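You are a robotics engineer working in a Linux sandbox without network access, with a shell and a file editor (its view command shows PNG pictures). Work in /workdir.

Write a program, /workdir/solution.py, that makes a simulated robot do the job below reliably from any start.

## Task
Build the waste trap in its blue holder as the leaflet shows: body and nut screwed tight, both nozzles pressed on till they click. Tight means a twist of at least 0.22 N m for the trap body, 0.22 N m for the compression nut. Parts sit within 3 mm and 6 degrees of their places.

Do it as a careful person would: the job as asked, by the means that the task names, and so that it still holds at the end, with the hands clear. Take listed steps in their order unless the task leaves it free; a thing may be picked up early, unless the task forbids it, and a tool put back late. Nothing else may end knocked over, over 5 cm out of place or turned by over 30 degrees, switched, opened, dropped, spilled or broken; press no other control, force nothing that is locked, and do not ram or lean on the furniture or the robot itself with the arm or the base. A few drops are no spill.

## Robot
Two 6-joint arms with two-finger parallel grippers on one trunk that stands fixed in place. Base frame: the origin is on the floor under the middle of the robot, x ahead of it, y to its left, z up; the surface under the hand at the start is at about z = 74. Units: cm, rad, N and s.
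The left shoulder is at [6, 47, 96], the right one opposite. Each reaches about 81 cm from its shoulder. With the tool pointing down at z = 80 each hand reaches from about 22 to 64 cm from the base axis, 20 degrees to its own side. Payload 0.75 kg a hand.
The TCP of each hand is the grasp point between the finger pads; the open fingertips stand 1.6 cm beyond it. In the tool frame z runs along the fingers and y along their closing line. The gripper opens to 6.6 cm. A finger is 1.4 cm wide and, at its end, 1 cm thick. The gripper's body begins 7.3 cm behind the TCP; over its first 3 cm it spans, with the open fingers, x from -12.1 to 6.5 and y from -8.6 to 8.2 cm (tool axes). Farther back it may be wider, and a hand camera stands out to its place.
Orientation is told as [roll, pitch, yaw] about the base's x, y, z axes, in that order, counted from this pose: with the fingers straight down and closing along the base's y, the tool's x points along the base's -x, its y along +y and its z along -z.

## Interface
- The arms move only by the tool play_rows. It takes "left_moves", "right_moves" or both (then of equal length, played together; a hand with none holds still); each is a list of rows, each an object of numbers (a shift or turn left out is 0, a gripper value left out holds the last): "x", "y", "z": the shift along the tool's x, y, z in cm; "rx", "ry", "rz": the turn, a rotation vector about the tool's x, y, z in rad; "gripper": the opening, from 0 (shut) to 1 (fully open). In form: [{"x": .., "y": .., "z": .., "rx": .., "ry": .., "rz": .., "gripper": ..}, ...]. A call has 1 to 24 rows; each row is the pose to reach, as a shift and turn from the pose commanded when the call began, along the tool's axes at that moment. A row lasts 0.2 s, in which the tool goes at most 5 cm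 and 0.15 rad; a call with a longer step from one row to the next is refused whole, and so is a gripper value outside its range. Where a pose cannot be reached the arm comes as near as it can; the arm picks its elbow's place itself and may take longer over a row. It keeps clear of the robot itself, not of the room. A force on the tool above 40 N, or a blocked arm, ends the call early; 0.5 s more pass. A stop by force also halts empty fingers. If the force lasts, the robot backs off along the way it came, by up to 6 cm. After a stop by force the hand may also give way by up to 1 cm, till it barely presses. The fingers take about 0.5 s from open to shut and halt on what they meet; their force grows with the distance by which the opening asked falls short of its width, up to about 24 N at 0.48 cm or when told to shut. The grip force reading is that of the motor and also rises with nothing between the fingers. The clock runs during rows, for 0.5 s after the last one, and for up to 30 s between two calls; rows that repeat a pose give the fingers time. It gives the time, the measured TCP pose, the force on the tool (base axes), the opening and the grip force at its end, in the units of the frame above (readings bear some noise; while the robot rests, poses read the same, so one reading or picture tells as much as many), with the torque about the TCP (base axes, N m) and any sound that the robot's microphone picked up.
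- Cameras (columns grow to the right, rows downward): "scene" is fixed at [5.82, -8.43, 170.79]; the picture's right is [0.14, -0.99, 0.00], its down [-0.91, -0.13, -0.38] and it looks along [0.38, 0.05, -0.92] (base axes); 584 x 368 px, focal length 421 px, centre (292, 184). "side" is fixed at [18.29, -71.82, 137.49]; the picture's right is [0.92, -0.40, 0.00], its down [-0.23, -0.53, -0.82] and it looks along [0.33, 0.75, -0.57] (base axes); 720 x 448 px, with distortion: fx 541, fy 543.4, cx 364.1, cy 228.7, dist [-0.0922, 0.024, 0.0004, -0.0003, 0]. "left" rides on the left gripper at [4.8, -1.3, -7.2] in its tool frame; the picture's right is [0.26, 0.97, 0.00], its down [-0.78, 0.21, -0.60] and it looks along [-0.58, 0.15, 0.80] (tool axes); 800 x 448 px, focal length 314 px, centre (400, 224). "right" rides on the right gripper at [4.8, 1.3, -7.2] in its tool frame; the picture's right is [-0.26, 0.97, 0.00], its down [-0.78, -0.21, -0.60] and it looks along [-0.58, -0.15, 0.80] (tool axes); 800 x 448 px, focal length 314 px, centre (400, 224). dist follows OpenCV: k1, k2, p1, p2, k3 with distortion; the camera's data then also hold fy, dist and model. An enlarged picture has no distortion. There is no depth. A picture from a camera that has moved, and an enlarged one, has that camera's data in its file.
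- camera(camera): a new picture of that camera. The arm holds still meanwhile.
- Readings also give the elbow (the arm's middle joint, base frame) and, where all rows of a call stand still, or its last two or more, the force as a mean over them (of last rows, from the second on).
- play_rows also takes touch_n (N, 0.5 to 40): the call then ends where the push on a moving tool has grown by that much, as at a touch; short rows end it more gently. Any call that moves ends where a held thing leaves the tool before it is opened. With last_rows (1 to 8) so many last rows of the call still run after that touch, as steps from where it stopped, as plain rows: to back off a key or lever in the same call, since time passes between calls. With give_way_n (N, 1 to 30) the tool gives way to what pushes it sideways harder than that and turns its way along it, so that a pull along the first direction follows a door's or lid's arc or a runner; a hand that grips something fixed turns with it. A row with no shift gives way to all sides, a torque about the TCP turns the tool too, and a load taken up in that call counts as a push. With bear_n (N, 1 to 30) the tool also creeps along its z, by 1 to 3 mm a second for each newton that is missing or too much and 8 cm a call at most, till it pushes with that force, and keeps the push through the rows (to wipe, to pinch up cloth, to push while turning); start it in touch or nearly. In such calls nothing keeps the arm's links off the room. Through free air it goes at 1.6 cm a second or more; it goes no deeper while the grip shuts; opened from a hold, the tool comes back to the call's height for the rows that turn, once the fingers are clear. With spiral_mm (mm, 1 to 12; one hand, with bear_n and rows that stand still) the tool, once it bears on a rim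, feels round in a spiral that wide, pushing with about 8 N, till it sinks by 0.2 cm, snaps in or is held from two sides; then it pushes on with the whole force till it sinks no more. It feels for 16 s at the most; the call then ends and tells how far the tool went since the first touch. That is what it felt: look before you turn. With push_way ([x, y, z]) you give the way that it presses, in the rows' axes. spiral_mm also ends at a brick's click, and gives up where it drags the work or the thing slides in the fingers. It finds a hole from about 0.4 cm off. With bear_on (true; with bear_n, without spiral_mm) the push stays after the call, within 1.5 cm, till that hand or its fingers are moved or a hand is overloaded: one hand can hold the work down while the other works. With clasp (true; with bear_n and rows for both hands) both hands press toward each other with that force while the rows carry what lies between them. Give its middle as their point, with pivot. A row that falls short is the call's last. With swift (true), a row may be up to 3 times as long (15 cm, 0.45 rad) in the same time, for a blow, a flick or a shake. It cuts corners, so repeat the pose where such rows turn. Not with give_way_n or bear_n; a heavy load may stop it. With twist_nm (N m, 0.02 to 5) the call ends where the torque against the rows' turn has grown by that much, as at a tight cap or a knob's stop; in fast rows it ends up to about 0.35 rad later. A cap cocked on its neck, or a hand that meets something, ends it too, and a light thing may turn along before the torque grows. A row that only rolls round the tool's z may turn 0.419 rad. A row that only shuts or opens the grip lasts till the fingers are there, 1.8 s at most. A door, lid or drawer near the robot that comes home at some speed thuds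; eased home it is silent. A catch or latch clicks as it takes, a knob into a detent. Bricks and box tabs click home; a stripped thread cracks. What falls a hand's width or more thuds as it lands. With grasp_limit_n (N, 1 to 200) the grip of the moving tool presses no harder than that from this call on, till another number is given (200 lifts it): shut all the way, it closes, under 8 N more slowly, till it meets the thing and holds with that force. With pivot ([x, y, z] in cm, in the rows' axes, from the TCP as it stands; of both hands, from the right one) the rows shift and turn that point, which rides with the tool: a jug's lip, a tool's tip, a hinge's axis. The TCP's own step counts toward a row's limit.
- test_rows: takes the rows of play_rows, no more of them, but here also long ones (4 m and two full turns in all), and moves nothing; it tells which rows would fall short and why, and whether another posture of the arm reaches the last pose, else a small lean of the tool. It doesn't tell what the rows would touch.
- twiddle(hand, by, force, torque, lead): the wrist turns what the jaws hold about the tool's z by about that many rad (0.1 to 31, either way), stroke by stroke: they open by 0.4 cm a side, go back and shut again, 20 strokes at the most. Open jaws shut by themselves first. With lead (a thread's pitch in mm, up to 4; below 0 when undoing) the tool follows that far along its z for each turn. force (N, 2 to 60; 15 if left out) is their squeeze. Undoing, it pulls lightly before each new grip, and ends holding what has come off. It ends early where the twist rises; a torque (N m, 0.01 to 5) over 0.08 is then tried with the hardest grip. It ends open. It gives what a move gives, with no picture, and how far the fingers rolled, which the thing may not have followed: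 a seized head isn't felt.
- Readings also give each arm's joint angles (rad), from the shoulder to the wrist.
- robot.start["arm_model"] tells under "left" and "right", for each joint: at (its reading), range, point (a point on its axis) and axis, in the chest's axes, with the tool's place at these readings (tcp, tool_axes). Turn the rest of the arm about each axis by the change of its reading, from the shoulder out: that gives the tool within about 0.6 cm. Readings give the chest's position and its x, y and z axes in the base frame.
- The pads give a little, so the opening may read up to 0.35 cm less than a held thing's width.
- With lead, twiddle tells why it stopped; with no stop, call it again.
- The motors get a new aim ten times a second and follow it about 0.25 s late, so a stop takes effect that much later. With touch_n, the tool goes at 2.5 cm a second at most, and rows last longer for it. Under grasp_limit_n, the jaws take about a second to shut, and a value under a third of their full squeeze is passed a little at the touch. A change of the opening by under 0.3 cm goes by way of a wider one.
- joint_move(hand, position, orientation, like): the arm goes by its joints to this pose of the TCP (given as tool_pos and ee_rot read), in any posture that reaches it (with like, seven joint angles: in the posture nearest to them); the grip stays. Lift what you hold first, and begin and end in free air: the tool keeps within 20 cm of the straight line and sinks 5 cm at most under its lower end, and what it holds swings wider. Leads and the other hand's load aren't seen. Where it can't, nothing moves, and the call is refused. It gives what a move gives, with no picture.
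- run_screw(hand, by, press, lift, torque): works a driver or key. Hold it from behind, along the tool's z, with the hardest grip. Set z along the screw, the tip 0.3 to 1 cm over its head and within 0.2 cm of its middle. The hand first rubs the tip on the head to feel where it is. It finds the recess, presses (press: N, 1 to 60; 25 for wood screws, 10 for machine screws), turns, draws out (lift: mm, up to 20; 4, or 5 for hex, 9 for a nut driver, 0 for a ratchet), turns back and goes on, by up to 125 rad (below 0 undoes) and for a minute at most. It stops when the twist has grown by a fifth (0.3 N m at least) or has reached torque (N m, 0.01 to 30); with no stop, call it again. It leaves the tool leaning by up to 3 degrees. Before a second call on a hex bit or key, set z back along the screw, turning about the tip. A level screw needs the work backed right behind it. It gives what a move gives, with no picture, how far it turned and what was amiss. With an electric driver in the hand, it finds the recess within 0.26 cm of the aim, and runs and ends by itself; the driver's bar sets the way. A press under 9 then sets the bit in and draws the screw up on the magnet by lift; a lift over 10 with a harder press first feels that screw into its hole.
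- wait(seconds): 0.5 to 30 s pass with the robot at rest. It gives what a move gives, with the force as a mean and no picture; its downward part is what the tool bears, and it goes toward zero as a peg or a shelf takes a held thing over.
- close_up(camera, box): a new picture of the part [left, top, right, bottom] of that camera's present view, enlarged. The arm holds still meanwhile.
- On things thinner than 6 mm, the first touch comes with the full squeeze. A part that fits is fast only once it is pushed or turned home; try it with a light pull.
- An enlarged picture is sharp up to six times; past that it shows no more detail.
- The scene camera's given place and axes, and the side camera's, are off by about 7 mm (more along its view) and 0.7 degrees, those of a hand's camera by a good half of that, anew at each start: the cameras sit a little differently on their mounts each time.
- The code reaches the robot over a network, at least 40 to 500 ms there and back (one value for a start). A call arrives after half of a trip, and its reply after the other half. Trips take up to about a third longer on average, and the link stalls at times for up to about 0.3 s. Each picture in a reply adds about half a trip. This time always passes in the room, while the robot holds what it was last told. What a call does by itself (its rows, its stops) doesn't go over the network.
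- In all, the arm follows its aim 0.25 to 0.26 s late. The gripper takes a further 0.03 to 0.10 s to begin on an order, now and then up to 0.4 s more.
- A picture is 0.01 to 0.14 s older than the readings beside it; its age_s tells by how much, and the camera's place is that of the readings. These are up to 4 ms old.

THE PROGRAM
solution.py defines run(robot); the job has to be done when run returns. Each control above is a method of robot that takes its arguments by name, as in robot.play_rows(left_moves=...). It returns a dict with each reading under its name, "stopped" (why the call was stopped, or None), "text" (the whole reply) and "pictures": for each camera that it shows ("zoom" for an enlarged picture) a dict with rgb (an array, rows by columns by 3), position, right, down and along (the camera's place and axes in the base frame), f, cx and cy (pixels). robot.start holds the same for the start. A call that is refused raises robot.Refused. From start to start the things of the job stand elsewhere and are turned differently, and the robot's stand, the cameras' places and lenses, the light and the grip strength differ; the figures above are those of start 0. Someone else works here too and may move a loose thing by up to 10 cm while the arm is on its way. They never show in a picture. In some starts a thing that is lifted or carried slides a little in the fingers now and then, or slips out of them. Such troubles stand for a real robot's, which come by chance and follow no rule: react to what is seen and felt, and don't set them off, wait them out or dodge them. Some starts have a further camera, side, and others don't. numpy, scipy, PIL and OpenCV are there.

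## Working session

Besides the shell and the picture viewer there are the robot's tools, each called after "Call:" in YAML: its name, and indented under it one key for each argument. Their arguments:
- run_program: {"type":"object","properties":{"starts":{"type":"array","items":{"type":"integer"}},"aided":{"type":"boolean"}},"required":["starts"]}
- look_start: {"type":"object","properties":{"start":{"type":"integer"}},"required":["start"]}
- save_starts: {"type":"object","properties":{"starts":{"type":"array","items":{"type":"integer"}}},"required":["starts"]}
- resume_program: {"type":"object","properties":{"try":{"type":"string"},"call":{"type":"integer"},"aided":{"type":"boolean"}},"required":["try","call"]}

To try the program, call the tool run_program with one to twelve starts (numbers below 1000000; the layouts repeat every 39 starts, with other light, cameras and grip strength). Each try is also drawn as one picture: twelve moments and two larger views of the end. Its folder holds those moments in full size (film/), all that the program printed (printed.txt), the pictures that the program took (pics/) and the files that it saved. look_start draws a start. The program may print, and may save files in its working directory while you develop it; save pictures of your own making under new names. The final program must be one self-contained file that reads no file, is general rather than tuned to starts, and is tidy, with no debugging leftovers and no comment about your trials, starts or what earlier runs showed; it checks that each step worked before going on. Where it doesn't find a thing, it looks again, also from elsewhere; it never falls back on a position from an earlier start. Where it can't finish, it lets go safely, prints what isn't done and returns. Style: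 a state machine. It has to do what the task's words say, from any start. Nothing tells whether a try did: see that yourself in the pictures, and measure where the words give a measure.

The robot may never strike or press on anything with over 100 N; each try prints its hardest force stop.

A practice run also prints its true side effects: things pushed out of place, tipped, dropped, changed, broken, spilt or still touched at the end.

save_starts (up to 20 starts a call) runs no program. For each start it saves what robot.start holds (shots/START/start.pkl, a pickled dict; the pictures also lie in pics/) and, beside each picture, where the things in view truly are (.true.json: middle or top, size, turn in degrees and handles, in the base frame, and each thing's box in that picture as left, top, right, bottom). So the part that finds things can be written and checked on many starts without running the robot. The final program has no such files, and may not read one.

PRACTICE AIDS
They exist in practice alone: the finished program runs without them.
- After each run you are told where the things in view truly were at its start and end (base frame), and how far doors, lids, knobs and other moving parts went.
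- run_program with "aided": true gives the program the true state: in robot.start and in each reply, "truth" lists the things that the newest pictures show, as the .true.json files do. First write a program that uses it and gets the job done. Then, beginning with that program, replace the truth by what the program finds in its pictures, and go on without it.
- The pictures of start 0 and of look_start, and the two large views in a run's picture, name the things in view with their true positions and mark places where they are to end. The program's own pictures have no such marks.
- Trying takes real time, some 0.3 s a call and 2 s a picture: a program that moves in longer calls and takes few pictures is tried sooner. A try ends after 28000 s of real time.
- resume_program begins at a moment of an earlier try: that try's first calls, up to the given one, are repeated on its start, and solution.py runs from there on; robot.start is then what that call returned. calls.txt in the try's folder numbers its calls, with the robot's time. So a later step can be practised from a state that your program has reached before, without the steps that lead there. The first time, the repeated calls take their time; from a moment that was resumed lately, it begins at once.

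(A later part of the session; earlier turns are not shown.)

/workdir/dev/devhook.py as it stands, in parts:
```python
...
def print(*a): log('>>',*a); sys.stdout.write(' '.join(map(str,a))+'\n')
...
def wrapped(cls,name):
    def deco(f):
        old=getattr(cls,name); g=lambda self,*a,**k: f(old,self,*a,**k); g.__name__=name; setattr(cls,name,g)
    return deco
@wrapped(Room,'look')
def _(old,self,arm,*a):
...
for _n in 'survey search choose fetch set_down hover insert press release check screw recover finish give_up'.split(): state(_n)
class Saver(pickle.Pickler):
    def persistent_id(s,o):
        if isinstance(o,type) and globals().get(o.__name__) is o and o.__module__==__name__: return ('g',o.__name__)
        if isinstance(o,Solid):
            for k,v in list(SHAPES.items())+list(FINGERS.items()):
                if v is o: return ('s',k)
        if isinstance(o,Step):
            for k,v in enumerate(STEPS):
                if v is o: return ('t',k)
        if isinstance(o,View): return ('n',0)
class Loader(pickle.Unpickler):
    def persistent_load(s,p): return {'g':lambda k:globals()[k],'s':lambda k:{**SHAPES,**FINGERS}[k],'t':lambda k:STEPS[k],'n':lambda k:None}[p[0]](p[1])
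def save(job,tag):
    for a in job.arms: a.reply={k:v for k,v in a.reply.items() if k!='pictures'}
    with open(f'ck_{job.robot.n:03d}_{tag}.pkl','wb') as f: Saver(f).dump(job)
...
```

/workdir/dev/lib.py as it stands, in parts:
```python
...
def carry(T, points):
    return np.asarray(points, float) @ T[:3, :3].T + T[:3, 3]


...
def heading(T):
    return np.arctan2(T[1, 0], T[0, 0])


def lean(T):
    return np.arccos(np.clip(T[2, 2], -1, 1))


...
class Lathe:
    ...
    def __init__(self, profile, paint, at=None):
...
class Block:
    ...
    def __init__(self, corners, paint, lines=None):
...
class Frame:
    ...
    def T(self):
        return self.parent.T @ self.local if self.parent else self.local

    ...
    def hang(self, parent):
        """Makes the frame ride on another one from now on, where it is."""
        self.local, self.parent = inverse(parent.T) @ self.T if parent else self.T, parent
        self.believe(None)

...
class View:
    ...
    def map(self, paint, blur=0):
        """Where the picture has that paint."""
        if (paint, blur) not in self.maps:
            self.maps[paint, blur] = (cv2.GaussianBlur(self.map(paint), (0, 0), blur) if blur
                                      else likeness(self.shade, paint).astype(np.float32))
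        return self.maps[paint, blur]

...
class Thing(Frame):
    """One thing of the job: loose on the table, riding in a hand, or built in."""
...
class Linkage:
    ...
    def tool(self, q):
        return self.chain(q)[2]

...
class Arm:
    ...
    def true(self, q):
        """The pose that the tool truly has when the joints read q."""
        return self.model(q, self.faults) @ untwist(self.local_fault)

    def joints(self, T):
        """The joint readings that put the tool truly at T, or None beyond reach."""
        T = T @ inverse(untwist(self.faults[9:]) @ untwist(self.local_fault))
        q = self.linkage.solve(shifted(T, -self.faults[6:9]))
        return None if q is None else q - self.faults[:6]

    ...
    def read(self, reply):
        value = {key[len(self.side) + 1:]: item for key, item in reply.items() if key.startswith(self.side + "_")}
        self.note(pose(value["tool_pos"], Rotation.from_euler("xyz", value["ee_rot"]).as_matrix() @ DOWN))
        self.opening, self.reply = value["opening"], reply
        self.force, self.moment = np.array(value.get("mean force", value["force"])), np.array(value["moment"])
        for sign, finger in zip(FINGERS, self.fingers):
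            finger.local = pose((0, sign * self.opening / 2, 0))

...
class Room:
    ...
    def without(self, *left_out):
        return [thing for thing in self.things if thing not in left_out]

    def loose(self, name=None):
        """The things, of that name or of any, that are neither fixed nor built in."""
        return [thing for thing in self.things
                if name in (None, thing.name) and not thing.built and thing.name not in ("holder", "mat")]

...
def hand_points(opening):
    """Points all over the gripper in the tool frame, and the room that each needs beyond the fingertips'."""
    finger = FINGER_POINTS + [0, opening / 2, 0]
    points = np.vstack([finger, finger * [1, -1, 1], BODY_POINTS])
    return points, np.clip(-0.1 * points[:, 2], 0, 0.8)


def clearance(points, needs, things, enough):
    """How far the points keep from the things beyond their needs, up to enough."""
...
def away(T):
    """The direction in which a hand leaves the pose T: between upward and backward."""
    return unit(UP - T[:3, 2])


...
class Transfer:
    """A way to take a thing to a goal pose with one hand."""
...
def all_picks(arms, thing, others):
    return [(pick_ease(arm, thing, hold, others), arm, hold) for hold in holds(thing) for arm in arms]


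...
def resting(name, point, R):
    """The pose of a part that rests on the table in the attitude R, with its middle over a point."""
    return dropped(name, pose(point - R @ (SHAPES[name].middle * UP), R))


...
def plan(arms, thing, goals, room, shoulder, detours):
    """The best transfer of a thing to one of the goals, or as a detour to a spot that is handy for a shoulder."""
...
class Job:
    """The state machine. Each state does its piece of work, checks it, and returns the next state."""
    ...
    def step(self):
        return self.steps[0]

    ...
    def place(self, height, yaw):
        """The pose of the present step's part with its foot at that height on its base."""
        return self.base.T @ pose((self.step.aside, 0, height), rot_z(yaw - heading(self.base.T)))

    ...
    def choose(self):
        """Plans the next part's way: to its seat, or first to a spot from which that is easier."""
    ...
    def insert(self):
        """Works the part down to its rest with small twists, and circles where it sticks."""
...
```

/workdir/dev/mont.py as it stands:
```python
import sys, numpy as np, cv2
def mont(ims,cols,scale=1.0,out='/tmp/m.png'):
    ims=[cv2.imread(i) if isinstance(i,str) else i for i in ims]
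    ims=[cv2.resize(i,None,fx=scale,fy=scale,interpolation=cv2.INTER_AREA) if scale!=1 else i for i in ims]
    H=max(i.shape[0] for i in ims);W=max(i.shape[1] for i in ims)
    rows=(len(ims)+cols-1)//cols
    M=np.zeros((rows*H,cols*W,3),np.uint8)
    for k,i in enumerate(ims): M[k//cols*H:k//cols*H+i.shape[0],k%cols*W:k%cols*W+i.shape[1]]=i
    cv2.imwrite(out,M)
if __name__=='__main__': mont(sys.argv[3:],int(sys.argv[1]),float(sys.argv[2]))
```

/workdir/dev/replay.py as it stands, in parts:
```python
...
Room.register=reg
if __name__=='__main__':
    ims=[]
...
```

Call:
run_program:
  starts: [39,40,41,43,44,45,48,50,51,54,59,62]
  aided: true

```text
start 39: the program ran to its end; ended at 32 s after 12 calls; force stops 0; side effects: none; picture: runs/023_start39/film.png
truly, at the start (base frame, cm): trap bottom middle [49.5, -4.0, 76.8], turned -172.0 degrees; crumb catcher middle [35.6, 22.7, 76.5], turned 2.0 degrees; large seal middle [58.5, 11.0, 75.8], turned -90.0 degrees; cone washer middle [62.0, 19.9, 74.4], turned 167.0 degrees; inlet pipe middle [49.1, -19.0, 75.9], turned 82.0 degrees; check valve middle [50.7, -10.4, 75.4], turned 53.0 degrees; check valve middle [38.7, -14.2, 74.8], turned -107.0 degrees; inlet washer middle [43.8, -27.9, 74.6], turned -88.0 degrees; trap body middle [38.4, 12.8, 77.9], turned 165.0 degrees; compression nut middle [33.2, 2.5, 75.1], turned -124.0 degrees; hose nozzle middle [47.5, 5.7, 76.2], turned 93.0 degrees; hose nozzle middle [36.1, -16.6, 76.2], turned 133.0 degrees; cloth rail middle [39.9, -42.7, 74.7], turned -90.0 degrees; parts board middle [58.5, -4.0, 75.5], turned -90.0 degrees; white jet middle [33.7, 29.4, 74.6], turned -90.0 degrees; hub nut middle [40.0, 30.0, 74.9], turned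 -90.0 degrees
truly, at the end (base frame, cm): trap bottom middle [49.5, -4.0, 76.8], turned -172.0 degrees; crumb catcher middle [35.6, 22.7, 76.5], turned 2.0 degrees; large seal middle [58.5, 11.0, 75.8], turned -90.0 degrees; cone washer middle [62.0, 19.9, 74.4], turned 167.0 degrees; inlet pipe middle [49.1, -19.0, 75.9], turned 82.0 degrees; check valve middle [50.7, -10.4, 75.4], turned 53.0 degrees; check valve middle [38.7, -14.2, 74.8], turned -107.0 degrees; inlet washer middle [43.8, -27.9, 74.6], turned -88.0 degrees; trap body middle [38.4, 12.8, 77.9], turned 165.0 degrees; compression nut middle [33.2, 2.5, 75.1], turned -124.0 degrees; hose nozzle middle [47.5, 5.7, 76.2], turned 93.0 degrees; hose nozzle middle [36.1, -16.6, 76.2], turned 133.0 degrees; white jet middle [33.7, 29.4, 74.6], turned -90.0 degrees; white jet middle [33.7, 34.1, 74.6], turned -90.0 degrees; hub nut middle [40.0, 30.0, 74.9], turned -90.0 degrees; orange jet middle [33.7, 38.8, 74.8], turned -90.0 degrees

start 40: the program ran to its end; ended at 35 s after 12 calls; force stops 0; side effects: none; picture: runs/023_start40/film.png
truly, at the start (base frame, cm): trap bottom middle [33.1, 22.4, 76.8], turned 54.0 degrees; crumb catcher middle [35.5, 13.6, 76.5], turned 151.0 degrees; large seal middle [53.8, 20.0, 75.8], turned -92.0 degrees; cone washer middle [57.6, 7.1, 75.1], turned -74.0 degrees; inlet pipe middle [56.3, -8.3, 80.5], turned 102.0 degrees; check valve middle [62.0, -19.5, 75.4], turned -99.0 degrees; check valve middle [45.0, -9.6, 75.4], turned -78.0 degrees; inlet washer middle [42.4, 14.9, 74.6], turned -69.0 degrees; trap body middle [28.6, 4.0, 77.9], turned 42.0 degrees; compression nut middle [36.7, -17.3, 75.1], turned 74.0 degrees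; hose nozzle middle [55.1, -20.7, 76.2], turned 85.0 degrees; hose nozzle middle [32.2, -24.6, 76.2], turned -152.0 degrees; cloth rail middle [34.9, -37.7, 74.7], turned -90.0 degrees; caddy frame middle [50.5, -41.0, 77.0], turned -93.0 degrees; parts board middle [53.4, 5.0, 75.5], turned -92.0 degrees; white jet middle [28.7, 34.4, 74.6], turned -90.0 degrees
truly, at the end (base frame, cm): trap bottom middle [33.1, 22.4, 76.8], turned 54.0 degrees; crumb catcher middle [35.5, 13.6, 76.5], turned 151.0 degrees; large seal middle [53.8, 20.0, 75.8], turned -92.0 degrees; cone washer middle [57.6, 7.1, 75.1], turned -74.0 degrees; inlet pipe middle [56.3, -8.3, 80.5], turned 102.0 degrees; check valve middle [62.0, -19.5, 75.4], turned -99.0 degrees; check valve middle [45.0, -9.6, 75.4], turned -78.0 degrees; inlet washer middle [42.4, 14.9, 74.6], turned -69.0 degrees; trap body middle [28.6, 4.0, 77.9], turned 42.0 degrees; compression nut middle [36.7, -17.3, 75.1], turned 74.0 degrees; hose nozzle middle [55.1, -20.7, 76.2], turned 85.0 degrees; hose nozzle middle [32.2, -24.6, 76.2], turned -152.0 degrees; white jet middle [28.7, 34.4, 74.6], turned -90.0 degrees; hub nut middle [35.0, 35.0, 74.9], turned -90.0 degrees; white jet middle [28.7, 39.1, 74.6], turned -90.0 degrees; pump cover middle [35.0, 41.3, 74.8], turned -90.0 degrees

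start 41: the program ran to its end; ended at 28 s after 12 calls; force stops 0; side effects: none; picture: runs/023_start41/film.png
truly, at the start (base frame, cm): trap bottom middle [34.1, 14.0, 76.8], turned 10.0 degrees; crumb catcher middle [44.2, 15.7, 76.5], turned -27.0 degrees; large seal middle [58.5, 6.0, 75.8], turned -90.0 degrees; cone washer middle [50.8, -5.8, 74.4], turned 82.0 degrees; inlet pipe middle [48.1, -16.1, 79.7], turned 170.0 degrees; check valve middle [33.3, -8.1, 75.4], turned 124.0 degrees; check valve middle [33.1, -0.5, 75.4], turned 132.0 degrees; inlet washer middle [36.2, -22.1, 74.6], turned 16.0 degrees; trap body middle [46.0, 6.8, 77.9], turned -19.0 degrees; compression nut middle [53.4, -34.1, 75.1], turned 16.0 degrees; hose nozzle middle [35.2, 4.9, 76.2], turned -33.0 degrees; hose nozzle middle [40.4, -33.4, 76.2], turned 91.0 degrees; white jet middle [33.7, 24.4, 74.6], turned -90.0 degrees; hub nut middle [40.0, 25.0, 74.9], turned -90.0 degrees; bearing washer middle [48.0, 25.8, 75.7], turned -90.0 degrees; white jet middle [33.7, 29.1, 74.6], turned -90.0 degrees
truly, at the end (base frame, cm): trap bottom middle [34.1, 14.0, 76.8], turned 10.0 degrees; crumb catcher middle [44.2, 15.7, 76.5], turned -27.0 degrees; large seal middle [58.5, 6.0, 75.8], turned -90.0 degrees; cone washer middle [50.8, -5.8, 74.4], turned 82.0 degrees; inlet pipe middle [48.1, -16.1, 79.7], turned 170.0 degrees; check valve middle [33.3, -8.1, 75.4], turned 124.0 degrees; check valve middle [33.1, -0.5, 75.4], turned 132.0 degrees; inlet washer middle [36.2, -22.1, 74.6], turned 16.0 degrees; trap body middle [46.0, 6.8, 77.9], turned -19.0 degrees; compression nut middle [53.4, -34.1, 75.1], turned 16.0 degrees; hose nozzle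 middle [35.2, 4.9, 76.2], turned -33.0 degrees; hose nozzle middle [40.4, -33.4, 76.2], turned 91.0 degrees; white jet middle [33.7, 24.4, 74.6], turned -90.0 degrees; white jet middle [33.7, 29.1, 74.6], turned -90.0 degrees; hub nut middle [40.0, 25.0, 74.9], turned -90.0 degrees; orange jet middle [33.7, 33.8, 74.8], turned -90.0 degrees

start 43: the program ran to its end; ended at 36 s after 12 calls; force stops 0; side effects: none; picture: runs/023_start43/film.png
truly, at the start (base frame, cm): trap bottom middle [28.7, 22.4, 76.8], turned -89.0 degrees; crumb catcher middle [31.7, -9.1, 76.5], turned 65.0 degrees; large seal middle [53.5, 16.0, 75.8], turned -90.0 degrees; cone washer middle [56.5, 2.6, 75.2], turned -55.0 degrees; inlet pipe middle [56.3, -13.3, 80.5], turned -70.0 degrees; check valve middle [39.5, -7.9, 75.4], turned 115.0 degrees; check valve middle [33.6, -16.6, 75.4], turned -157.0 degrees; inlet washer middle [50.2, 27.8, 74.6], turned 133.0 degrees; trap body middle [40.3, 21.3, 77.9], turned -133.0 degrees; compression nut middle [44.7, 7.6, 75.1], turned -54.0 degrees; hose nozzle middle [28.1, 9.7, 76.2], turned -40.0 degrees; hose nozzle middle [30.8, -24.0, 76.2], turned -4.0 degrees; parts board middle [53.5, 1.0, 75.5], turned -90.0 degrees; cloth rail middle [34.9, -37.7, 74.7], turned -90.0 degrees; white jet middle [28.7, 34.4, 74.6], turned -90.0 degrees; hub nut middle [35.0, 35.0, 74.9], turned -90.0 degrees
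truly, at the end (base frame, cm): trap bottom middle [28.7, 22.4, 76.8], turned -89.0 degrees; crumb catcher middle [31.7, -9.1, 76.5], turned 65.0 degrees; large seal middle [53.5, 16.0, 75.8], turned -90.0 degrees; cone washer middle [56.5, 2.6, 75.2], turned -55.0 degrees; inlet pipe middle [56.3, -13.3, 80.5], turned -70.0 degrees; check valve middle [39.5, -7.9, 75.4], turned 115.0 degrees; check valve middle [33.6, -16.6, 75.4], turned -157.0 degrees; inlet washer middle [50.2, 27.8, 74.6], turned 133.0 degrees; trap body middle [40.3, 21.3, 77.9], turned -133.0 degrees; compression nut middle [44.7, 7.6, 75.1], turned -54.0 degrees; hose nozzle middle [28.1, 9.7, 76.2], turned -40.0 degrees; hose nozzle middle [30.8, -24.0, 76.2], turned -4.0 degrees; white jet middle [28.7, 34.4, 74.6], turned -90.0 degrees; hub nut middle [35.0, 35.0, 74.9], turned -90.0 degrees; white jet middle [28.7, 39.1, 74.6], turned -90.0 degrees; pump cover middle [35.0, 41.3, 74.8], turned -90.0 degrees

start 44: the program ran to its end; ended at 31 s after 14 calls; force stops 0; side effects: none; picture: runs/023_start44/film.png
truly, at the start (base frame, cm): trap bottom middle [37.9, 14.0, 76.8], turned -82.0 degrees; crumb catcher middle [45.0, 4.1, 76.5], turned 100.0 degrees; large seal middle [52.8, 13.4, 75.8], turned -90.0 degrees; cone washer middle [59.8, -7.7, 74.4], turned -97.0 degrees; inlet pipe middle [52.9, -14.1, 80.5], turned -90.0 degrees; check valve middle [44.7, -6.5, 75.4], turned -83.0 degrees; check valve middle [30.9, -22.3, 75.4], turned 28.0 degrees; inlet washer middle [41.7, -17.5, 74.6], turned -83.0 degrees; trap body middle [45.2, 25.4, 77.9], turned -129.0 degrees; compression nut middle [33.0, -15.4, 75.1], turned 43.0 degrees; hose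 nozzle middle [54.2, -25.2, 76.2], turned 160.0 degrees; hose nozzle middle [27.7, -4.5, 76.2], turned 23.0 degrees; parts board middle [52.8, -1.6, 75.5], turned -90.0 degrees; hub nut middle [35.0, 35.0, 74.9], turned -90.0 degrees; white jet middle [28.7, 34.4, 74.6], turned -90.0 degrees; bearing washer middle [43.0, 35.8, 75.7], turned -90.0 degrees
truly, at the end (base frame, cm): trap bottom middle [37.9, 14.0, 76.8], turned -82.0 degrees; crumb catcher middle [45.0, 4.1, 76.5], turned 100.0 degrees; large seal middle [52.8, 13.4, 75.8], turned -90.0 degrees; cone washer middle [59.8, -7.7, 74.4], turned -97.0 degrees; inlet pipe middle [52.9, -14.1, 80.5], turned -90.0 degrees; check valve middle [44.7, -6.5, 75.4], turned -83.0 degrees; check valve middle [30.9, -22.3, 75.4], turned 28.0 degrees; inlet washer middle [41.7, -17.5, 74.6], turned -83.0 degrees; trap body middle [45.2, 25.4, 77.9], turned -129.0 degrees; compression nut middle [33.0, -15.4, 75.1], turned 43.0 degrees; hose nozzle middle [54.2, -25.2, 76.2], turned 160.0 degrees; hose nozzle middle [27.7, -4.5, 76.2], turned 23.0 degrees; hub nut middle [35.0, 35.0, 74.9], turned -90.0 degrees; bearing washer middle [43.0, 35.8, 75.7], turned -90.0 degrees; cloth rail middle [34.9, -37.7, 74.7], turned -90.0 degrees; washer rest middle [43.0, 40.0, 74.7], turned -90.0 degrees

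start 45: the program ran to its end; ended at 37 s after 14 calls; force stops 0; side effects: none; picture: runs/023_start45/film.png
truly, at the start (base frame, cm): trap bottom middle [33.0, -7.6, 76.8], turned -95.0 degrees; crumb catcher middle [55.5, 31.4, 76.5], turned 87.0 degrees; large seal middle [59.2, 23.3, 75.8], turned -93.0 degrees; cone washer middle [63.3, 15.8, 75.0], turned -104.0 degrees; inlet pipe middle [60.6, -1.9, 80.5], turned -146.0 degrees; check valve middle [39.1, -6.1, 75.4], turned -152.0 degrees; check valve middle [56.5, -16.3, 75.4], turned -9.0 degrees; inlet washer middle [45.7, 18.4, 74.6], turned -102.0 degrees; trap body middle [35.9, 19.8, 77.9], turned 22.0 degrees; compression nut middle [47.8, -9.2, 75.1], turned -149.0 degrees; hose nozzle middle [40.5, -17.1, 76.2], turned -161.0 degrees; hose nozzle middle [31.5, 7.3, 76.2], turned 176.0 degrees; cloth rail middle [39.9, -32.7, 74.7], turned -90.0 degrees; parts board middle [58.5, 8.3, 75.5], turned -93.0 degrees; white jet middle [33.7, 39.4, 74.6], turned -90.0 degrees; hub nut middle [40.0, 40.0, 74.9], turned -90.0 degrees
truly, at the end (base frame, cm): trap bottom middle [33.0, -7.6, 76.8], turned -95.0 degrees; crumb catcher middle [55.5, 31.4, 76.5], turned 87.0 degrees; large seal middle [59.2, 23.3, 75.8], turned -93.0 degrees; cone washer middle [63.3, 15.8, 75.0], turned -104.0 degrees; inlet pipe middle [60.6, -1.9, 80.5], turned -146.0 degrees; check valve middle [39.1, -6.1, 75.4], turned -152.0 degrees; check valve middle [56.5, -16.3, 75.4], turned -9.0 degrees; inlet washer middle [45.7, 18.4, 74.6], turned -102.0 degrees; trap body middle [35.9, 19.8, 77.9], turned 22.0 degrees; compression nut middle [47.8, -9.2, 75.1], turned -149.0 degrees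; hose nozzle middle [40.5, -17.1, 76.2], turned -161.0 degrees; hose nozzle middle [31.5, 7.3, 76.2], turned 176.0 degrees; white jet middle [33.7, 39.4, 74.6], turned -90.0 degrees; hub nut middle [40.0, 40.0, 74.9], turned -90.0 degrees; white jet middle [33.7, 44.1, 74.6], turned -90.0 degrees; cloth rail middle [39.9, -32.7, 74.7], turned -90.0 degrees

start 48: the program ran to its end; ended at 30 s after 12 calls; force stops 0; side effects: none; picture: runs/023_start48/film.png
truly, at the start (base frame, cm): trap bottom middle [36.2, 21.3, 76.8], turned -161.0 degrees; crumb catcher middle [49.0, 34.2, 76.5], turned 162.0 degrees; large seal middle [56.7, 21.6, 75.8], turned -87.0 degrees; cone washer middle [42.5, -6.2, 74.4], turned 16.0 degrees; inlet pipe middle [55.1, -11.0, 80.5], turned -161.0 degrees; check valve middle [33.3, -11.9, 75.4], turned 131.0 degrees; check valve middle [38.5, -13.4, 75.4], turned -99.0 degrees; inlet washer middle [52.9, 4.3, 75.0], turned -33.0 degrees; trap body middle [45.8, 23.9, 77.9], turned -72.0 degrees; compression nut middle [32.3, 9.3, 75.1], turned 178.0 degrees; hose nozzle middle [65.4, 15.3, 76.2], turned -171.0 degrees; hose nozzle middle [33.9, -3.8, 76.2], turned 112.0 degrees; white jet middle [33.7, 39.4, 74.6], turned -90.0 degrees; hub nut middle [40.0, 40.0, 74.9], turned -90.0 degrees; bearing washer middle [48.0, 40.8, 75.7], turned -90.0 degrees; white jet middle [33.7, 44.1, 74.6], turned -90.0 degrees
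truly, at the end (base frame, cm): trap bottom middle [36.2, 21.3, 76.8], turned -161.0 degrees; crumb catcher middle [49.0, 34.2, 76.5], turned 162.0 degrees; large seal middle [56.7, 21.6, 75.8], turned -87.0 degrees; cone washer middle [42.5, -6.2, 74.4], turned 16.0 degrees; inlet pipe middle [55.1, -11.0, 80.5], turned -161.0 degrees; check valve middle [33.3, -11.9, 75.4], turned 131.0 degrees; check valve middle [38.5, -13.4, 75.4], turned -99.0 degrees; inlet washer middle [52.9, 4.3, 75.0], turned -33.0 degrees; trap body middle [45.8, 23.9, 77.9], turned -72.0 degrees; compression nut middle [32.3, 9.3, 75.1], turned 178.0 degrees; hose nozzle middle [65.4, 15.3, 76.2], turned -171.0 degrees; hose nozzle middle [33.9, -3.8, 76.2], turned 112.0 degrees; white jet middle [33.7, 39.4, 74.6], turned -90.0 degrees; hub nut middle [40.0, 40.0, 74.9], turned -90.0 degrees; white jet middle [33.7, 44.1, 74.6], turned -90.0 degrees; cloth rail middle [39.9, -32.7, 74.7], turned -90.0 degrees

start 50: the program ran to its end; ended at 34 s after 14 calls; force stops 0; side effects: none; picture: runs/023_start50/film.png
truly, at the start (base frame, cm): trap bottom middle [55.9, 22.9, 76.8], turned -1.0 degrees; crumb catcher middle [37.7, 17.3, 76.5], turned 11.0 degrees; large seal middle [57.9, 10.4, 75.8], turned -89.0 degrees; cone washer middle [49.1, 2.7, 74.4], turned -69.0 degrees; inlet pipe middle [58.7, -28.2, 76.2], turned 1.0 degrees; check valve middle [33.1, -8.4, 75.4], turned 146.0 degrees; check valve middle [34.5, -25.5, 75.4], turned -169.0 degrees; inlet washer middle [30.2, 5.3, 74.6], turned 71.0 degrees; trap body middle [47.9, 12.6, 77.9], turned 90.0 degrees; compression nut middle [38.2, 9.8, 75.1], turned 70.0 degrees; hose nozzle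 middle [41.0, -21.9, 76.2], turned -58.0 degrees; hose nozzle middle [33.2, -20.7, 76.2], turned -95.0 degrees; white jet middle [33.7, 29.4, 74.6], turned -90.0 degrees; hub nut middle [40.0, 30.0, 74.9], turned -90.0 degrees; parts board middle [58.1, -4.6, 75.5], turned -89.0 degrees; white jet middle [33.7, 34.1, 74.6], turned -90.0 degrees
truly, at the end (base frame, cm): trap bottom middle [55.9, 22.9, 76.8], turned -1.0 degrees; crumb catcher middle [37.7, 17.3, 76.5], turned 11.0 degrees; large seal middle [57.9, 10.4, 75.8], turned -89.0 degrees; cone washer middle [49.1, 2.7, 74.4], turned -69.0 degrees; inlet pipe middle [58.7, -28.2, 76.2], turned 1.0 degrees; check valve middle [33.1, -8.4, 75.4], turned 146.0 degrees; check valve middle [34.5, -25.5, 75.4], turned -169.0 degrees; inlet washer middle [30.2, 5.3, 74.6], turned 71.0 degrees; trap body middle [47.9, 12.6, 77.9], turned 90.0 degrees; compression nut middle [38.2, 9.8, 75.1], turned 70.0 degrees; hose nozzle middle [41.0, -21.9, 76.2], turned -58.0 degrees; hose nozzle middle [33.2, -20.7, 76.2], turned -95.0 degrees; white jet middle [33.7, 29.4, 74.6], turned -90.0 degrees; hub nut middle [40.0, 30.0, 74.9], turned -90.0 degrees; white jet middle [33.7, 34.1, 74.6], turned -90.0 degrees; orange jet middle [33.7, 38.8, 74.8], turned -90.0 degrees

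start 51: the program ran to its end; ended at 31 s after 14 calls; force stops 0; side effects: none; picture: runs/023_start51/film.png
truly, at the start (base frame, cm): trap bottom middle [41.5, 20.8, 76.8], turned -30.0 degrees; crumb catcher middle [35.5, 31.0, 76.5], turned 42.0 degrees; large seal middle [60.3, 23.4, 75.8], turned -91.0 degrees; cone washer middle [64.6, 9.4, 75.0], turned -117.0 degrees; inlet pipe middle [60.7, -15.2, 79.7], turned -5.0 degrees; check valve middle [30.7, 4.2, 75.4], turned -130.0 degrees; check valve middle [47.3, -10.2, 75.4], turned 144.0 degrees; inlet washer middle [63.2, -4.9, 75.4], turned 168.0 degrees; trap body middle [51.3, 13.4, 77.9], turned -88.0 degrees; compression nut middle [33.0, -5.3, 75.1], turned -108.0 degrees; hose nozzle middle [51.9, 1.7, 76.2], turned -43.0 degrees; hose nozzle middle [33.3, -12.4, 76.2], turned -155.0 degrees; cloth rail middle [39.9, -32.7, 74.7], turned -90.0 degrees; white jet middle [33.7, 39.4, 74.6], turned -90.0 degrees; hub nut middle [40.0, 40.0, 74.9], turned -90.0 degrees; caddy frame middle [55.5, -36.0, 77.0], turned -93.0 degrees
truly, at the end (base frame, cm): trap bottom middle [41.5, 20.8, 76.8], turned -30.0 degrees; crumb catcher middle [35.5, 31.0, 76.5], turned 42.0 degrees; large seal middle [60.3, 23.4, 75.8], turned -91.0 degrees; cone washer middle [64.6, 9.4, 75.0], turned -117.0 degrees; inlet pipe middle [60.7, -15.2, 79.7], turned -5.0 degrees; check valve middle [30.7, 4.2, 75.4], turned -130.0 degrees; check valve middle [47.3, -10.2, 75.4], turned 144.0 degrees; inlet washer middle [63.2, -4.9, 75.4], turned 168.0 degrees; trap body middle [51.3, 13.4, 77.9], turned -88.0 degrees; compression nut middle [33.0, -5.3, 75.1], turned -108.0 degrees;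 hose nozzle middle [51.9, 1.7, 76.2], turned -43.0 degrees; hose nozzle middle [33.3, -12.4, 76.2], turned -155.0 degrees; white jet middle [33.7, 39.4, 74.6], turned -90.0 degrees; hub nut middle [40.0, 40.0, 74.9], turned -90.0 degrees; white jet middle [33.7, 44.1, 74.6], turned -90.0 degrees; cloth rail middle [39.9, -32.7, 74.7], turned -90.0 degrees

start 54: the program ran to its end; ended at 37 s after 14 calls; force stops 0; side effects: none; picture: runs/023_start54/film.png
truly, at the start (base frame, cm): trap bottom middle [30.9, 14.1, 76.8], turned 128.0 degrees; crumb catcher middle [27.4, -2.4, 76.5], turned -18.0 degrees; large seal middle [53.5, 16.0, 75.8], turned -90.0 degrees; cone washer middle [52.7, 27.9, 74.4], turned 125.0 degrees; inlet pipe middle [42.0, -14.7, 75.9], turned -72.0 degrees; check valve middle [57.3, -20.7, 75.4], turned 59.0 degrees; check valve middle [46.0, -17.6, 75.4], turned -162.0 degrees; inlet washer middle [44.9, 5.7, 74.6], turned 59.0 degrees; trap body middle [42.1, 18.9, 77.9], turned -79.0 degrees; compression nut middle [28.7, -12.1, 75.1], turned -96.0 degrees; hose nozzle middle [34.2, -11.9, 76.2], turned -107.0 degrees; hose nozzle middle [45.6, -22.6, 76.2], turned 134.0 degrees; white jet middle [28.7, 34.4, 74.6], turned -90.0 degrees; hub nut middle [35.0, 35.0, 74.9], turned -90.0 degrees; parts board middle [53.5, 1.0, 75.5], turned -90.0 degrees; bearing washer middle [43.0, 35.8, 75.7], turned -90.0 degrees
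truly, at the end (base frame, cm): trap bottom middle [30.9, 14.1, 76.8], turned 128.0 degrees; crumb catcher middle [27.4, -2.4, 76.5], turned -18.0 degrees; large seal middle [53.5, 16.0, 75.8], turned -90.0 degrees; cone washer middle [52.7, 27.9, 74.4], turned 125.0 degrees; inlet pipe middle [42.0, -14.7, 75.9], turned -72.0 degrees; check valve middle [57.3, -20.7, 75.4], turned 59.0 degrees; check valve middle [46.0, -17.6, 75.4], turned -162.0 degrees; inlet washer middle [44.9, 5.7, 74.6], turned 59.0 degrees; trap body middle [42.1, 18.9, 77.9], turned -79.0 degrees; compression nut middle [28.7, -12.1, 75.1], turned -96.0 degrees; hose nozzle middle [34.2, -11.9, 76.2], turned -107.0 degrees; hose nozzle middle [45.6, -22.6, 76.2], turned 134.0 degrees; white jet middle [28.7, 34.4, 74.6], turned -90.0 degrees; hub nut middle [35.0, 35.0, 74.9], turned -90.0 degrees; white jet middle [28.7, 39.1, 74.6], turned -90.0 degrees; pump cover middle [35.0, 41.3, 74.8], turned -90.0 degrees

start 59: the program ran to its end; ended at 33 s after 12 calls; force stops 0; side effects: none; picture: runs/023_start59/film.png
truly, at the start (base frame, cm): trap bottom middle [44.6, -16.9, 76.8], turned -159.0 degrees; crumb catcher middle [33.4, 17.3, 76.5], turned 118.0 degrees; large seal middle [53.5, 6.1, 75.8], turned -90.0 degrees; cone washer middle [60.6, -5.2, 74.4], turned -179.0 degrees; inlet pipe middle [58.7, -33.5, 75.9], turned 19.0 degrees; check valve middle [42.2, -32.5, 75.4], turned 1.0 degrees; check valve middle [29.8, -7.4, 75.4], turned 175.0 degrees; inlet washer middle [50.9, -2.2, 75.4], turned 52.0 degrees; trap body middle [33.4, 1.4, 77.9], turned 114.0 degrees; compression nut middle [35.4, -20.3, 75.1], turned -95.0 degrees; hose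 nozzle middle [34.9, -31.7, 76.2], turned -98.0 degrees; hose nozzle middle [27.4, -23.2, 76.2], turned -54.0 degrees; cloth rail middle [34.9, -47.7, 74.7], turned -90.0 degrees; hub nut middle [35.0, 25.0, 74.9], turned -90.0 degrees; white jet middle [28.7, 24.4, 74.6], turned -90.0 degrees; parts board middle [53.5, -8.9, 75.5], turned -90.0 degrees
truly, at the end (base frame, cm): trap bottom middle [44.6, -16.9, 76.8], turned -159.0 degrees; crumb catcher middle [33.4, 17.3, 76.5], turned 118.0 degrees; large seal middle [53.5, 6.1, 75.8], turned -90.0 degrees; cone washer middle [60.6, -5.2, 74.4], turned -179.0 degrees; inlet pipe middle [58.7, -33.5, 75.9], turned 19.0 degrees; check valve middle [42.2, -32.5, 75.4], turned 1.0 degrees; check valve middle [29.8, -7.4, 75.4], turned 175.0 degrees; inlet washer middle [50.9, -2.2, 75.4], turned 52.0 degrees; trap body middle [33.4, 1.4, 77.9], turned 114.0 degrees; compression nut middle [35.4, -20.3, 75.1], turned -95.0 degrees; hose nozzle middle [34.9, -31.7, 76.2], turned -98.0 degrees; hose nozzle middle [27.4, -23.2, 76.2], turned -54.0 degrees; white jet middle [28.7, 24.4, 74.6], turned -90.0 degrees; white jet middle [28.7, 29.1, 74.6], turned -90.0 degrees; hub nut middle [35.0, 25.0, 74.9], turned -90.0 degrees; orange jet middle [28.7, 33.8, 74.8], turned -90.0 degrees

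start 62: the program ran to its end; ended at 35 s after 14 calls; force stops 0; side effects: none; picture: runs/023_start62/film.png
truly, at the start (base frame, cm): trap bottom middle [57.1, 36.9, 76.8], turned -67.0 degrees; crumb catcher middle [28.6, 22.6, 76.5], turned 35.0 degrees; large seal middle [53.6, 26.2, 75.8], turned -90.0 degrees; cone washer middle [44.0, 6.6, 74.4], turned 173.0 degrees; inlet pipe middle [61.7, -3.2, 78.6], turned 80.0 degrees; check valve middle [26.1, 16.0, 75.4], turned -100.0 degrees; check valve middle [45.8, 0.4, 75.4], turned -44.0 degrees; inlet washer middle [47.4, 17.4, 74.6], turned 164.0 degrees; trap body middle [42.0, 30.7, 77.9], turned -162.0 degrees; compression nut middle [34.9, -4.4, 75.1], turned -148.0 degrees; hose nozzle middle [27.2, 10.3, 76.2], turned 12.0 degrees; hose nozzle middle [53.0, -16.5, 76.2], turned 174.0 degrees; bearing washer middle [43.0, 45.8, 75.7], turned -90.0 degrees; hub nut middle [35.0, 45.0, 74.9], turned -90.0 degrees; washer rest middle [43.0, 50.0, 74.7], turned -90.0 degrees; salt seal middle [43.0, 53.2, 75.6], turned -90.0 degrees
truly, at the end (base frame, cm): trap bottom middle [57.1, 36.9, 76.8], turned -67.0 degrees; crumb catcher middle [28.6, 22.6, 76.5], turned 35.0 degrees; large seal middle [53.6, 26.2, 75.8], turned -90.0 degrees; cone washer middle [44.0, 6.6, 74.4], turned 173.0 degrees; inlet pipe middle [61.7, -3.2, 78.6], turned 80.0 degrees; check valve middle [26.1, 16.0, 75.4], turned -100.0 degrees; check valve middle [45.8, 0.4, 75.4], turned -44.0 degrees; inlet washer middle [47.4, 17.4, 74.6], turned 164.0 degrees; trap body middle [42.0, 30.7, 77.9], turned -162.0 degrees; compression nut middle [34.9, -4.4, 75.1], turned -148.0 degrees; hose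 nozzle middle [27.2, 10.3, 76.2], turned 12.0 degrees; hose nozzle middle [53.0, -16.5, 76.2], turned 174.0 degrees; cloth rail middle [34.9, -27.7, 74.7], turned -90.0 degrees; hub nut middle [35.0, 45.0, 74.9], turned -90.0 degrees; bearing washer middle [43.0, 45.8, 75.7], turned -90.0 degrees; pump cover middle [35.0, 51.3, 74.8], turned -90.0 degrees
```

```bash
cd /workdir; for d in runs/023_*; do echo "== $d $(grep -c '^  \. ' $d/log.txt)"; grep -v '^  \. \|^survey' $d/log.txt | cut -c1-160; done
```

```text
== runs/023_start39 12
  search pipe: [ 47.4  -19.21  76.11] lean 86
  search valve: [ 37.04 -14.59  74.79] lean 90
missing []
== runs/023_start40 11
  BAD cone [0.2 0.2 0.1] lean 0 true 22
missing []
== runs/023_start41 12
missing []
== runs/023_start43 11
  search valve: [39.83 -8.36 75.4 ] lean 177
  BAD valve [-0.4  0.1 -0.1] lean 176 true 0
missing []
== runs/023_start44 11
  BAD pipe [-1.1  0.9  1.9] lean 1 true 0
missing []
== runs/023_start45 12
missing []
== runs/023_start48 11
  BAD washer [-0.6  0.   0.4] lean 0 true 24
missing []
== runs/023_start50 12
  search pipe: [ 58.92 -28.2   76.34] lean 90
missing []
== runs/023_start51 12
missing []
== runs/023_start54 12
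  search pipe: [ 42.73 -14.75  76.13] lean 86
missing []
== runs/023_start59 12
  search pipe: [ 58.9  -31.86  76.44] lean 88
missing []
== runs/023_start62 12
  search pipe: [62.91 -3.29 78.74] lean 54
missing []
```

```bash
cd /workdir; for d in runs/023_*; do echo "${d#runs/023_} $(grep -h ' cone \| washer ' $d/log.txt | tr '\n' ' ')"; done
cat > dev/plantest.py <<'E'
import sys,json,glob,pickle,time,os
src=open('/workdir/dev/lib.py').read(); hook=open('/workdir/dev/devhook.py').read()
hook=hook[:hook.index("@wrapped(Room,'look')")]+hook[hook.index('class Saver'):hook.index('def save(')]
exec(src+hook); del print
np.set_printoptions(precision=1,suppress=True,linewidth=200)
def load(s,run='023'):
    job=Loader(open(sorted(glob.glob(f'/workdir/runs/{run}_start{s}/ck_*choose.pkl'))[0],'rb')).load()
    new=Job.__new__(Job); r=type('R',(),{})(); r.start=pickle.load(open(f'/workdir/shots/{s%39}/start.pkl','rb')); new.__init__(r)
    for a,b in zip(new.arms,job.arms): a.faults=b.faults; a.q=a.home; a.tool.local=a.true(a.q)
    new.room.holder=job.room.holder; new.room.things=job.room.things
    for t in new.room.things: t.__dict__={**Thing(t.name,t.local).__dict__,**t.__dict__}
    return new
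def through(job,only=None):
    out=''
    while job.steps:
        job.study=lambda *b:None; t0=time.time()
        if only and job.step.name not in only: job.part=job.room.loose(job.step.name)[0]; job.way=Transfer(0,goal=job.place(job.step.seat,np.pi/2))
        else:
          try: job.plan()
          except Trouble as e: out+=f' !!{job.step.name} NO PLAN'; job.part=job.room.loose(job.step.name)[0]; job.way=Transfer(0,goal=job.place(job.step.seat,np.pi/2))
          else:
            w=job.way; out+=f" {job.step.name[:3]}{'>' if w.detour else ''}{w.arm.side[0]}{np.degrees(np.arccos(-w.hold.T[2,2])):.0f}"+(f'({w.score:.1f})' if w.score<-1 else '')+(f'[{time.time()-t0:.0f}s]' if time.time()-t0>6 else '')
        p=job.part
        if job.way.detour: p.local=job.way.goal if lean(job.way.goal)>.5 else resting(p.name,job.way.goal[:3,3],np.eye(3)); job.detours+=1; continue
        p.local=job.place(job.step.seat,-np.pi/2 if p.name=='body' else heading(job.way.goal)); p.hang(job.base); p.built=True; job.steps.pop(0); job.detours=0
    return out
if not hasattr(Job,'plan'): Job.plan=Job.choose
if __name__=='__main__':
    for s in map(int,sys.argv[1:]): print(s,through(load(s)),flush=True)
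E
(python3 dev/plantest.py 39 40 41 43 44 45 > /tmp/a.txt 2>&1 &  python3 dev/plantest.py 48 50 51 54 59 62 > /tmp/b.txt 2>&1; wait); cat /tmp/a.txt /tmp/b.txt
```

```text
start39   . cone [-0.3  0.1  0. ] lean 0 true 0   . washer [-0.2  0.1 -0. ] lean 0 true 0 
start40   BAD cone [0.2 0.2 0.1] lean 0 true 22   . washer [ 0.2  0.4 -0. ] lean 0 true 0 
start41   . cone [ 0.1 -0.3  0.1] lean 0 true 0   . washer [-0.  -0.3  0. ] lean 0 true 0 
start43   . cone [-0.1 -0.2  0. ] lean 0 true 0   . washer [ 0.1 -0.1 -0. ] lean 0 true 0 
start44   . cone [-0.5  0.4  0.1] lean 0 true 0   . washer [-0.4  0.2  0. ] lean 0 true 0 
start45   . cone [ 0.6 -0.3  0.2] lean 0 true 19   . washer [ 0.5 -0.3 -0. ] lean 0 true 0 
start48   . cone [-0.2 -0.   0. ] lean 0 true 0   BAD washer [-0.6  0.   0.4] lean 0 true 24 
start50   . cone [0.1 0.3 0. ] lean 0 true 0   . washer [0.1 0.5 0. ] lean 0 true 0 
start51   . cone [ 0.2 -0.1  0.2] lean 0 true 18   . washer [-0.1 -0.2 -0. ] lean 0 true 0 
start54   . cone [-0.4  0.3  0. ] lean 0 true 0   . washer [-0.3  0.2 -0. ] lean 0 true 0 
start59   . cone [-0.2  0.7  0.1] lean 0 true 0   . washer [-0.3  0.5 -0. ] lean 0 true 0 
start62   . cone [0.3 0.4 0.1] lean 0 true 0   . washer [ 0.5  0.3 -0. ] lean 0 true 0 
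39  botr11 catl11 seal20 bodl20 conl20 nutr11 pip>r100(-4.2)[15s] pipl54(-1.0) valr20(-1.1)[47s] val>r135(-4.4)[35s] valr72(-2.2) nozl20 nozr6 wasr11
40  botl11 catl6 seal6 bodl0 conl20(-1.5) nutr6 pipr20 valr20(-1.0) valr11 nozr20 nozr6 wasl6
41  botr29 catl29 seal29 bodr29 conr6(-3.6) nutr0 pipr0 valr11 val>l29(-1.3) valr11(-1.3) nozr6 nozr6 wasr6
43  botl11 catr6 seal6 bodl0 conl29(-1.8) nutl11 pipr11 valr20(-1.1)[40s] val>r123(-3.1)[30s] valr60(-2.0) nozl11 nozr6 wasl6
44  botl11 catl6 seal6 bodl0 !!cone NO PLAN nutr6 pipr6 valr20(-1.2) val>r11(-1.2) valr11 nozr20 nozr20 wasr11
45  botl11 catl6 seal6 bodl0 conl29(-1.4) nutr20 pipr40 vall29(-1.3) valr20(-1.0) nozl20 nozr20 wasl6
48  botl11 catl6 seal6 bodl0 conr29(-1.1) nutl11 pipr29 vall20(-1.0) valr11 nozl6 nozl29 !!washer NO PLAN
50  botl11 catl11 seal20(-3.3) bodl20 conl29(-1.1) nutl20 pipr37(-1.0) valr11(-1.0) val>r11(-1.3) valr11 nozr11 nozr6 wasr6
51  botl11 catl6 seal6 bodl0 conl40(-2.1) nutl6 pipr29 vall11 valr11 nozl20 nozr40 !!washer NO PLAN
54  botl11 catl6 seal6 bodl0 conl6 nutr6 !!pipe NO PLAN valr20(-1.0) valr11 nozr20 nozr6 wasl11(-1.0)
59  botr11 catl20 seal20 bodr0 conr40(-1.4) nutr20 pipr60(-1.1) valr11 vall40(-1.7) nozr6 nozr6 wasr20(-1.3)
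62  botl11 catl6 seal6 bodl0 conl11(-3.8) nutl6 !!pipe NO PLAN vall11 vall11 nozl11 nozr20 wasl6
```

```bash
cd /workdir; cat > dev/why.py <<'E'
import sys; sys.path.insert(0,'/workdir/dev')
from plantest import *
def advance(job,name):
    while job.step.name!=name:
        p=job.room.loose(job.step.name)[0]; p.local=job.place(job.step.seat,-np.pi/2); p.hang(job.base); p.built=True; job.steps.pop(0)
def why(s,name):
    job=load(s); advance(job,name); t=job.room.loose(name)[0]; o=job.room.without(t); H=job.room.holder.T[:3,3]
    print(s,name,'at',t.middle,'lean',round(np.degrees(lean(t.T))),'axis',t.T[:3,2],'holder',H,' '.join(f'{u.name}{u.T[:3,3]}y{np.degrees(heading(u.T)):.0f}' for u in o if u.name in('board','leaflet')))
    picks=sorted(all_picks(job.arms,t,o),key=lambda p:-p[0]); print('  finite',sum(np.isfinite(p[0]) for p in picks),'of',len(picks))
    for sc,arm,h in picks[:3]:
        T=t.T@h.T; pts,needs=hand_points(h.wide); pts=carry(T,pts); sw=np.vstack([pts+k*5*away(T) for k in(0,.4,1)])
        print(f'  {sc:.1f}',arm.side,'z',T[:3,2],'y',T[:3,1],'q',arm.joints(T),' '.join(f'{u.name} {c:.2f}' for u in o if (c:=clearance(sw,np.tile(needs,3),[u],.6))<.6))
if __name__=='__main__':
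    for a in sys.argv[1:]: s,n=a.split(':'); why(int(s),n)
E
python3 dev/why.py 44:cone 48:washer 51:washer 54:pipe 62:pipe 41:cone 50:seal 62:cone 39:pipe 43:cone; python3 dev/mont.py 2 1 runs/023_start44/v_cal2.jpg runs/023_start48/v_cal1.jpg runs/023_start51/v_cal2.jpg runs/023_start54/v_cal2.jpg runs/023_start62/v_cal2.jpg runs/023_start41/v_cal2.jpg
```

```text
44 cone at [59.3 -7.3 74.5] lean 0 axis [-0.  0.  1.] holder [36.   1.2 74. ] board[52.3 -1.2 74. ]y1 leaflet[63.9  1.4 73.9]y0
  finite 10 of 336
  -17.2 right z [ 0.6 -0.  -0.8] y [-0.  1. -0.] q [ 0.8  1.1  0.9 -0.8  0.7  1.2] board 0.28 pipe -1.83
  -18.1 right z [ 0.2  0.4 -0.9] y [-0.9  0.5 -0. ] q [ 0.6  1.1  0.8  0.3  0.8 -0.7] board -0.30 pipe -1.99
  -18.6 right z [ 0.2  0.6 -0.8] y [-1.   0.3 -0. ] q [ 0.5  1.1  0.9  0.7  0.8 -1.3] board -0.38 leaflet 0.49 pipe -2.01
48 washer at [52.3  4.3 75.4] lean 0 axis [-0.  0.  1.] holder [41.3  6.  74. ] board[57.1  6.7 74. ]y3 leaflet[69.3  6.3 73.9]y1
  finite 30 of 336
  -10.3 left z [ 0.1 -0.1 -1. ] y [0.7 0.7 0. ] q [ 0.7  1.1  0.7 -0.   1.1 -0. ] board 0.38 pipe -0.67 body -0.62 nut 0.31 nozzle -1.04 valve -0.22
  -10.9 left z [ 0.  -0.6 -0.8] y [1. 0. 0.] q [ 0.6  1.   1.1  0.8  0.8 -1.5] board 0.35 pipe 0.26 body -1.04 nut -0.46 nozzle -0.04 cone 0.51
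  -10.9 right z [ 0.2  0.6 -0.8] y [-1.   0.3 -0. ] q [ 0.7  1.1  0.8  0.6  0.7 -0.9] board 0.35 pipe -0.78 body -1.05 nut -0.06 nozzle -1.05 valve -0.33
51 washer at [63.1 -5.1 75.4] lean 0 axis [0. 0. 1.] holder [41.4  6.  74. ] board[60.1  8.3 74. ]y-1 leaflet[70.   9.2 73.9]y0
  finite 2 of 336
  -6.3 right z [ 0.6  0.3 -0.8] y [-0.5  0.9 -0. ] q [ 0.7  1.1  0.8 -0.2  0.5  0.3] board -0.49
  -8.1 right z [ 0.5  0.5 -0.8] y [-0.7  0.7 -0. ] q [ 0.6  1.1  0.8  0.2  0.5 -0.3] board -0.71
  -inf left z [-0.2 -0.  -1. ] y [ 0.  1. -0.] q None board 0.38 leaflet -0.86
54 pipe at [ 41.9 -14.5  75.9] lean 86 axis [-0.9 -0.3  0.1] holder [36.3  1.1 74. ] board[53.3  1.3 74. ]y1 leaflet[64.2 -0.8 73.9]y-1
  finite 50 of 352
  -3.1 right z [-0.1 -0.  -1. ] y [-0.3  1.   0. ] q [0.8 0.7 1.6 0.  1.  0.3] nozzle -0.02
  -3.4 right z [-0.1 -0.  -1. ] y [ 0.3 -1.  -0. ] q [ 0.8  0.7  1.6  0.   1.  -2.8] nozzle -0.02
  -3.6 right z [-0.1 -0.  -1. ] y [ 0.3 -1.  -0. ] q [ 0.8  0.7  1.6  0.   1.  -2.8] nozzle -0.09
62 pipe at [61.9 -3.1 78.6] lean 54 axis [0.8 0.  0.6] holder [36.9 11.4 74. ] board[54.  11.5 74. ]y-1 leaflet[64.9  9.  73.9]y-1
  finite 6 of 320
  -1.1 right z [ 0.7  0.  -0.7] y [-0.1  1.  -0. ] q [ 0.9  1.1  0.8 -1.   0.7  1.3] board 0.52
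  -1.3 right z [ 0.7  0.  -0.7] y [-0.1  1.  -0. ] q [ 0.9  1.1  0.9 -1.   0.7  1.3] 
  -2.1 right z [ 0.8  0.  -0.6] y [-0.1  1.  -0. ] q [ 0.9  1.1  0.9 -1.2  0.7  1.6] board 0.22
41 cone at [50.9 -6.1 74.5] lean 0 axis [-0.  0.  1.] holder [41.6 -9.3 74. ] board[58.6 -9.4 74. ]y-0 leaflet[67.   0.7 73.9]y5
  finite 47 of 336
  -3.1 right z [ 0.1  0.1 -1. ] y [-0.9  0.5 -0. ] q [ 0.7  1.1  0.7  0.   1.2 -0.3] holder 0.24 board 0.21 pipe -0.14 body -0.14
  -10.0 right z [ 0.1  0.2 -1. ] y [-0.9  0.5 -0. ] q [ 0.7  1.   0.9  0.1  1.  -0.4] holder 0.22 board 0.21 pipe -1.01 body -0.94 bottom 0.30 seal 0.25
  -10.3 right z [ 0.2 -0.1 -1. ] y [0.3 1.  0. ] q [ 0.8  1.1  0.7 -0.2  1.2  1.1] pipe -0.78 body -1.04 bottom -0.15
50 seal at [58.2 10.6 75.8] lean 0 axis [0. 0. 1.] holder [41.5 -3.7 74. ] board[58.2 -4.4 74. ]y0 leaflet[66.9  1.6 73.9]y-4
  finite 22 of 336
  -3.0 left z [ 0.1 -0.3 -0.9] y [ 1.   0.3 -0. ] q [ 0.5  1.1  0.7  0.4  1.1 -0.9] board -0.11 body 0.52
  -3.4 left z [ 0.1 -0.5 -0.9] y [ 1.   0.3 -0. ] q [ 0.5  1.   0.9  0.5  0.9 -1.1] board -0.14 body 0.14
  -3.5 left z [-0.  -0.5 -0.9] y [ 1. -0. -0.] q [ 0.5  1.1  0.7  0.6  1.1 -1.3] board -0.14
62 cone at [44.3  7.  74.5] lean 0 axis [-0.  0.  1.] holder [36.9 11.4 74. ] board[54.  11.5 74. ]y-1 leaflet[64.9  9.  73.9]y-1
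  finite 132 of 336
  -3.3 left z [-0.2 -0.1 -1. ] y [-0.3  1.  -0. ] q [0.7 1.1 0.8 0.2 1.4 1. ] holder 0.53 body -0.14
  -5.0 left z [-0.3 -0.2 -0.9] y [ 0.5 -0.9  0. ] q [ 0.7  1.1  0.8  0.4  1.4 -2. ] holder -0.35 body 0.29
  -6.4 left z [-0.2 -0.  -1. ] y [ 0.  1. -0.] q [0.7 1.1 0.7 0.2 1.5 0.8] body -0.52
39 pipe at [ 48.9 -18.9  75.9] lean 86 axis [-1.   0.1  0.1] holder [41.3 -4.  74. ] board[58.2 -3.9 74. ]y0 leaflet[ 66.6 -11.7  73.9]y4
  finite 46 of 352
  -1.0 right z [-0.2  0.  -1. ] y [ 0.1  1.  -0. ] q [0.5 1.1 0.7 0.1 1.5 0.6] 
  -1.0 right z [-0.1  0.  -1. ] y [ 0.1  1.  -0. ] q [0.6 0.8 1.4 0.1 1.1 0.7] body 0.52
  -1.1 right z [-0.2  0.  -1. ] y [-0.1 -1.  -0. ] q [ 0.5  1.1  0.7  0.1  1.5 -2.6] 
43 cone at [56.4  2.4 75.2] lean 0 axis [-0.  0.  1.] holder [36.3  1.  74. ] board[53.3  0.9 74. ]y-1 leaflet[63.  -0.9 73.9]y-3
  finite 11 of 336
  -1.3 left z [ 0.3 -0.3 -0.9] y [0.7 0.7 0. ] q [ 0.7  1.1  0.9  0.1  0.7 -0.1] board 0.15
  -1.3 left z [ 0.4 -0.2 -0.9] y [0.5 0.9 0. ] q [ 0.8  1.1  0.9 -0.2  0.7  0.3] board 0.15
  -1.3 left z [ 0.2 -0.4 -0.9] y [0.9 0.5 0. ] q [ 0.7  1.1  0.8  0.3  0.8 -0.5] board 0.14
```

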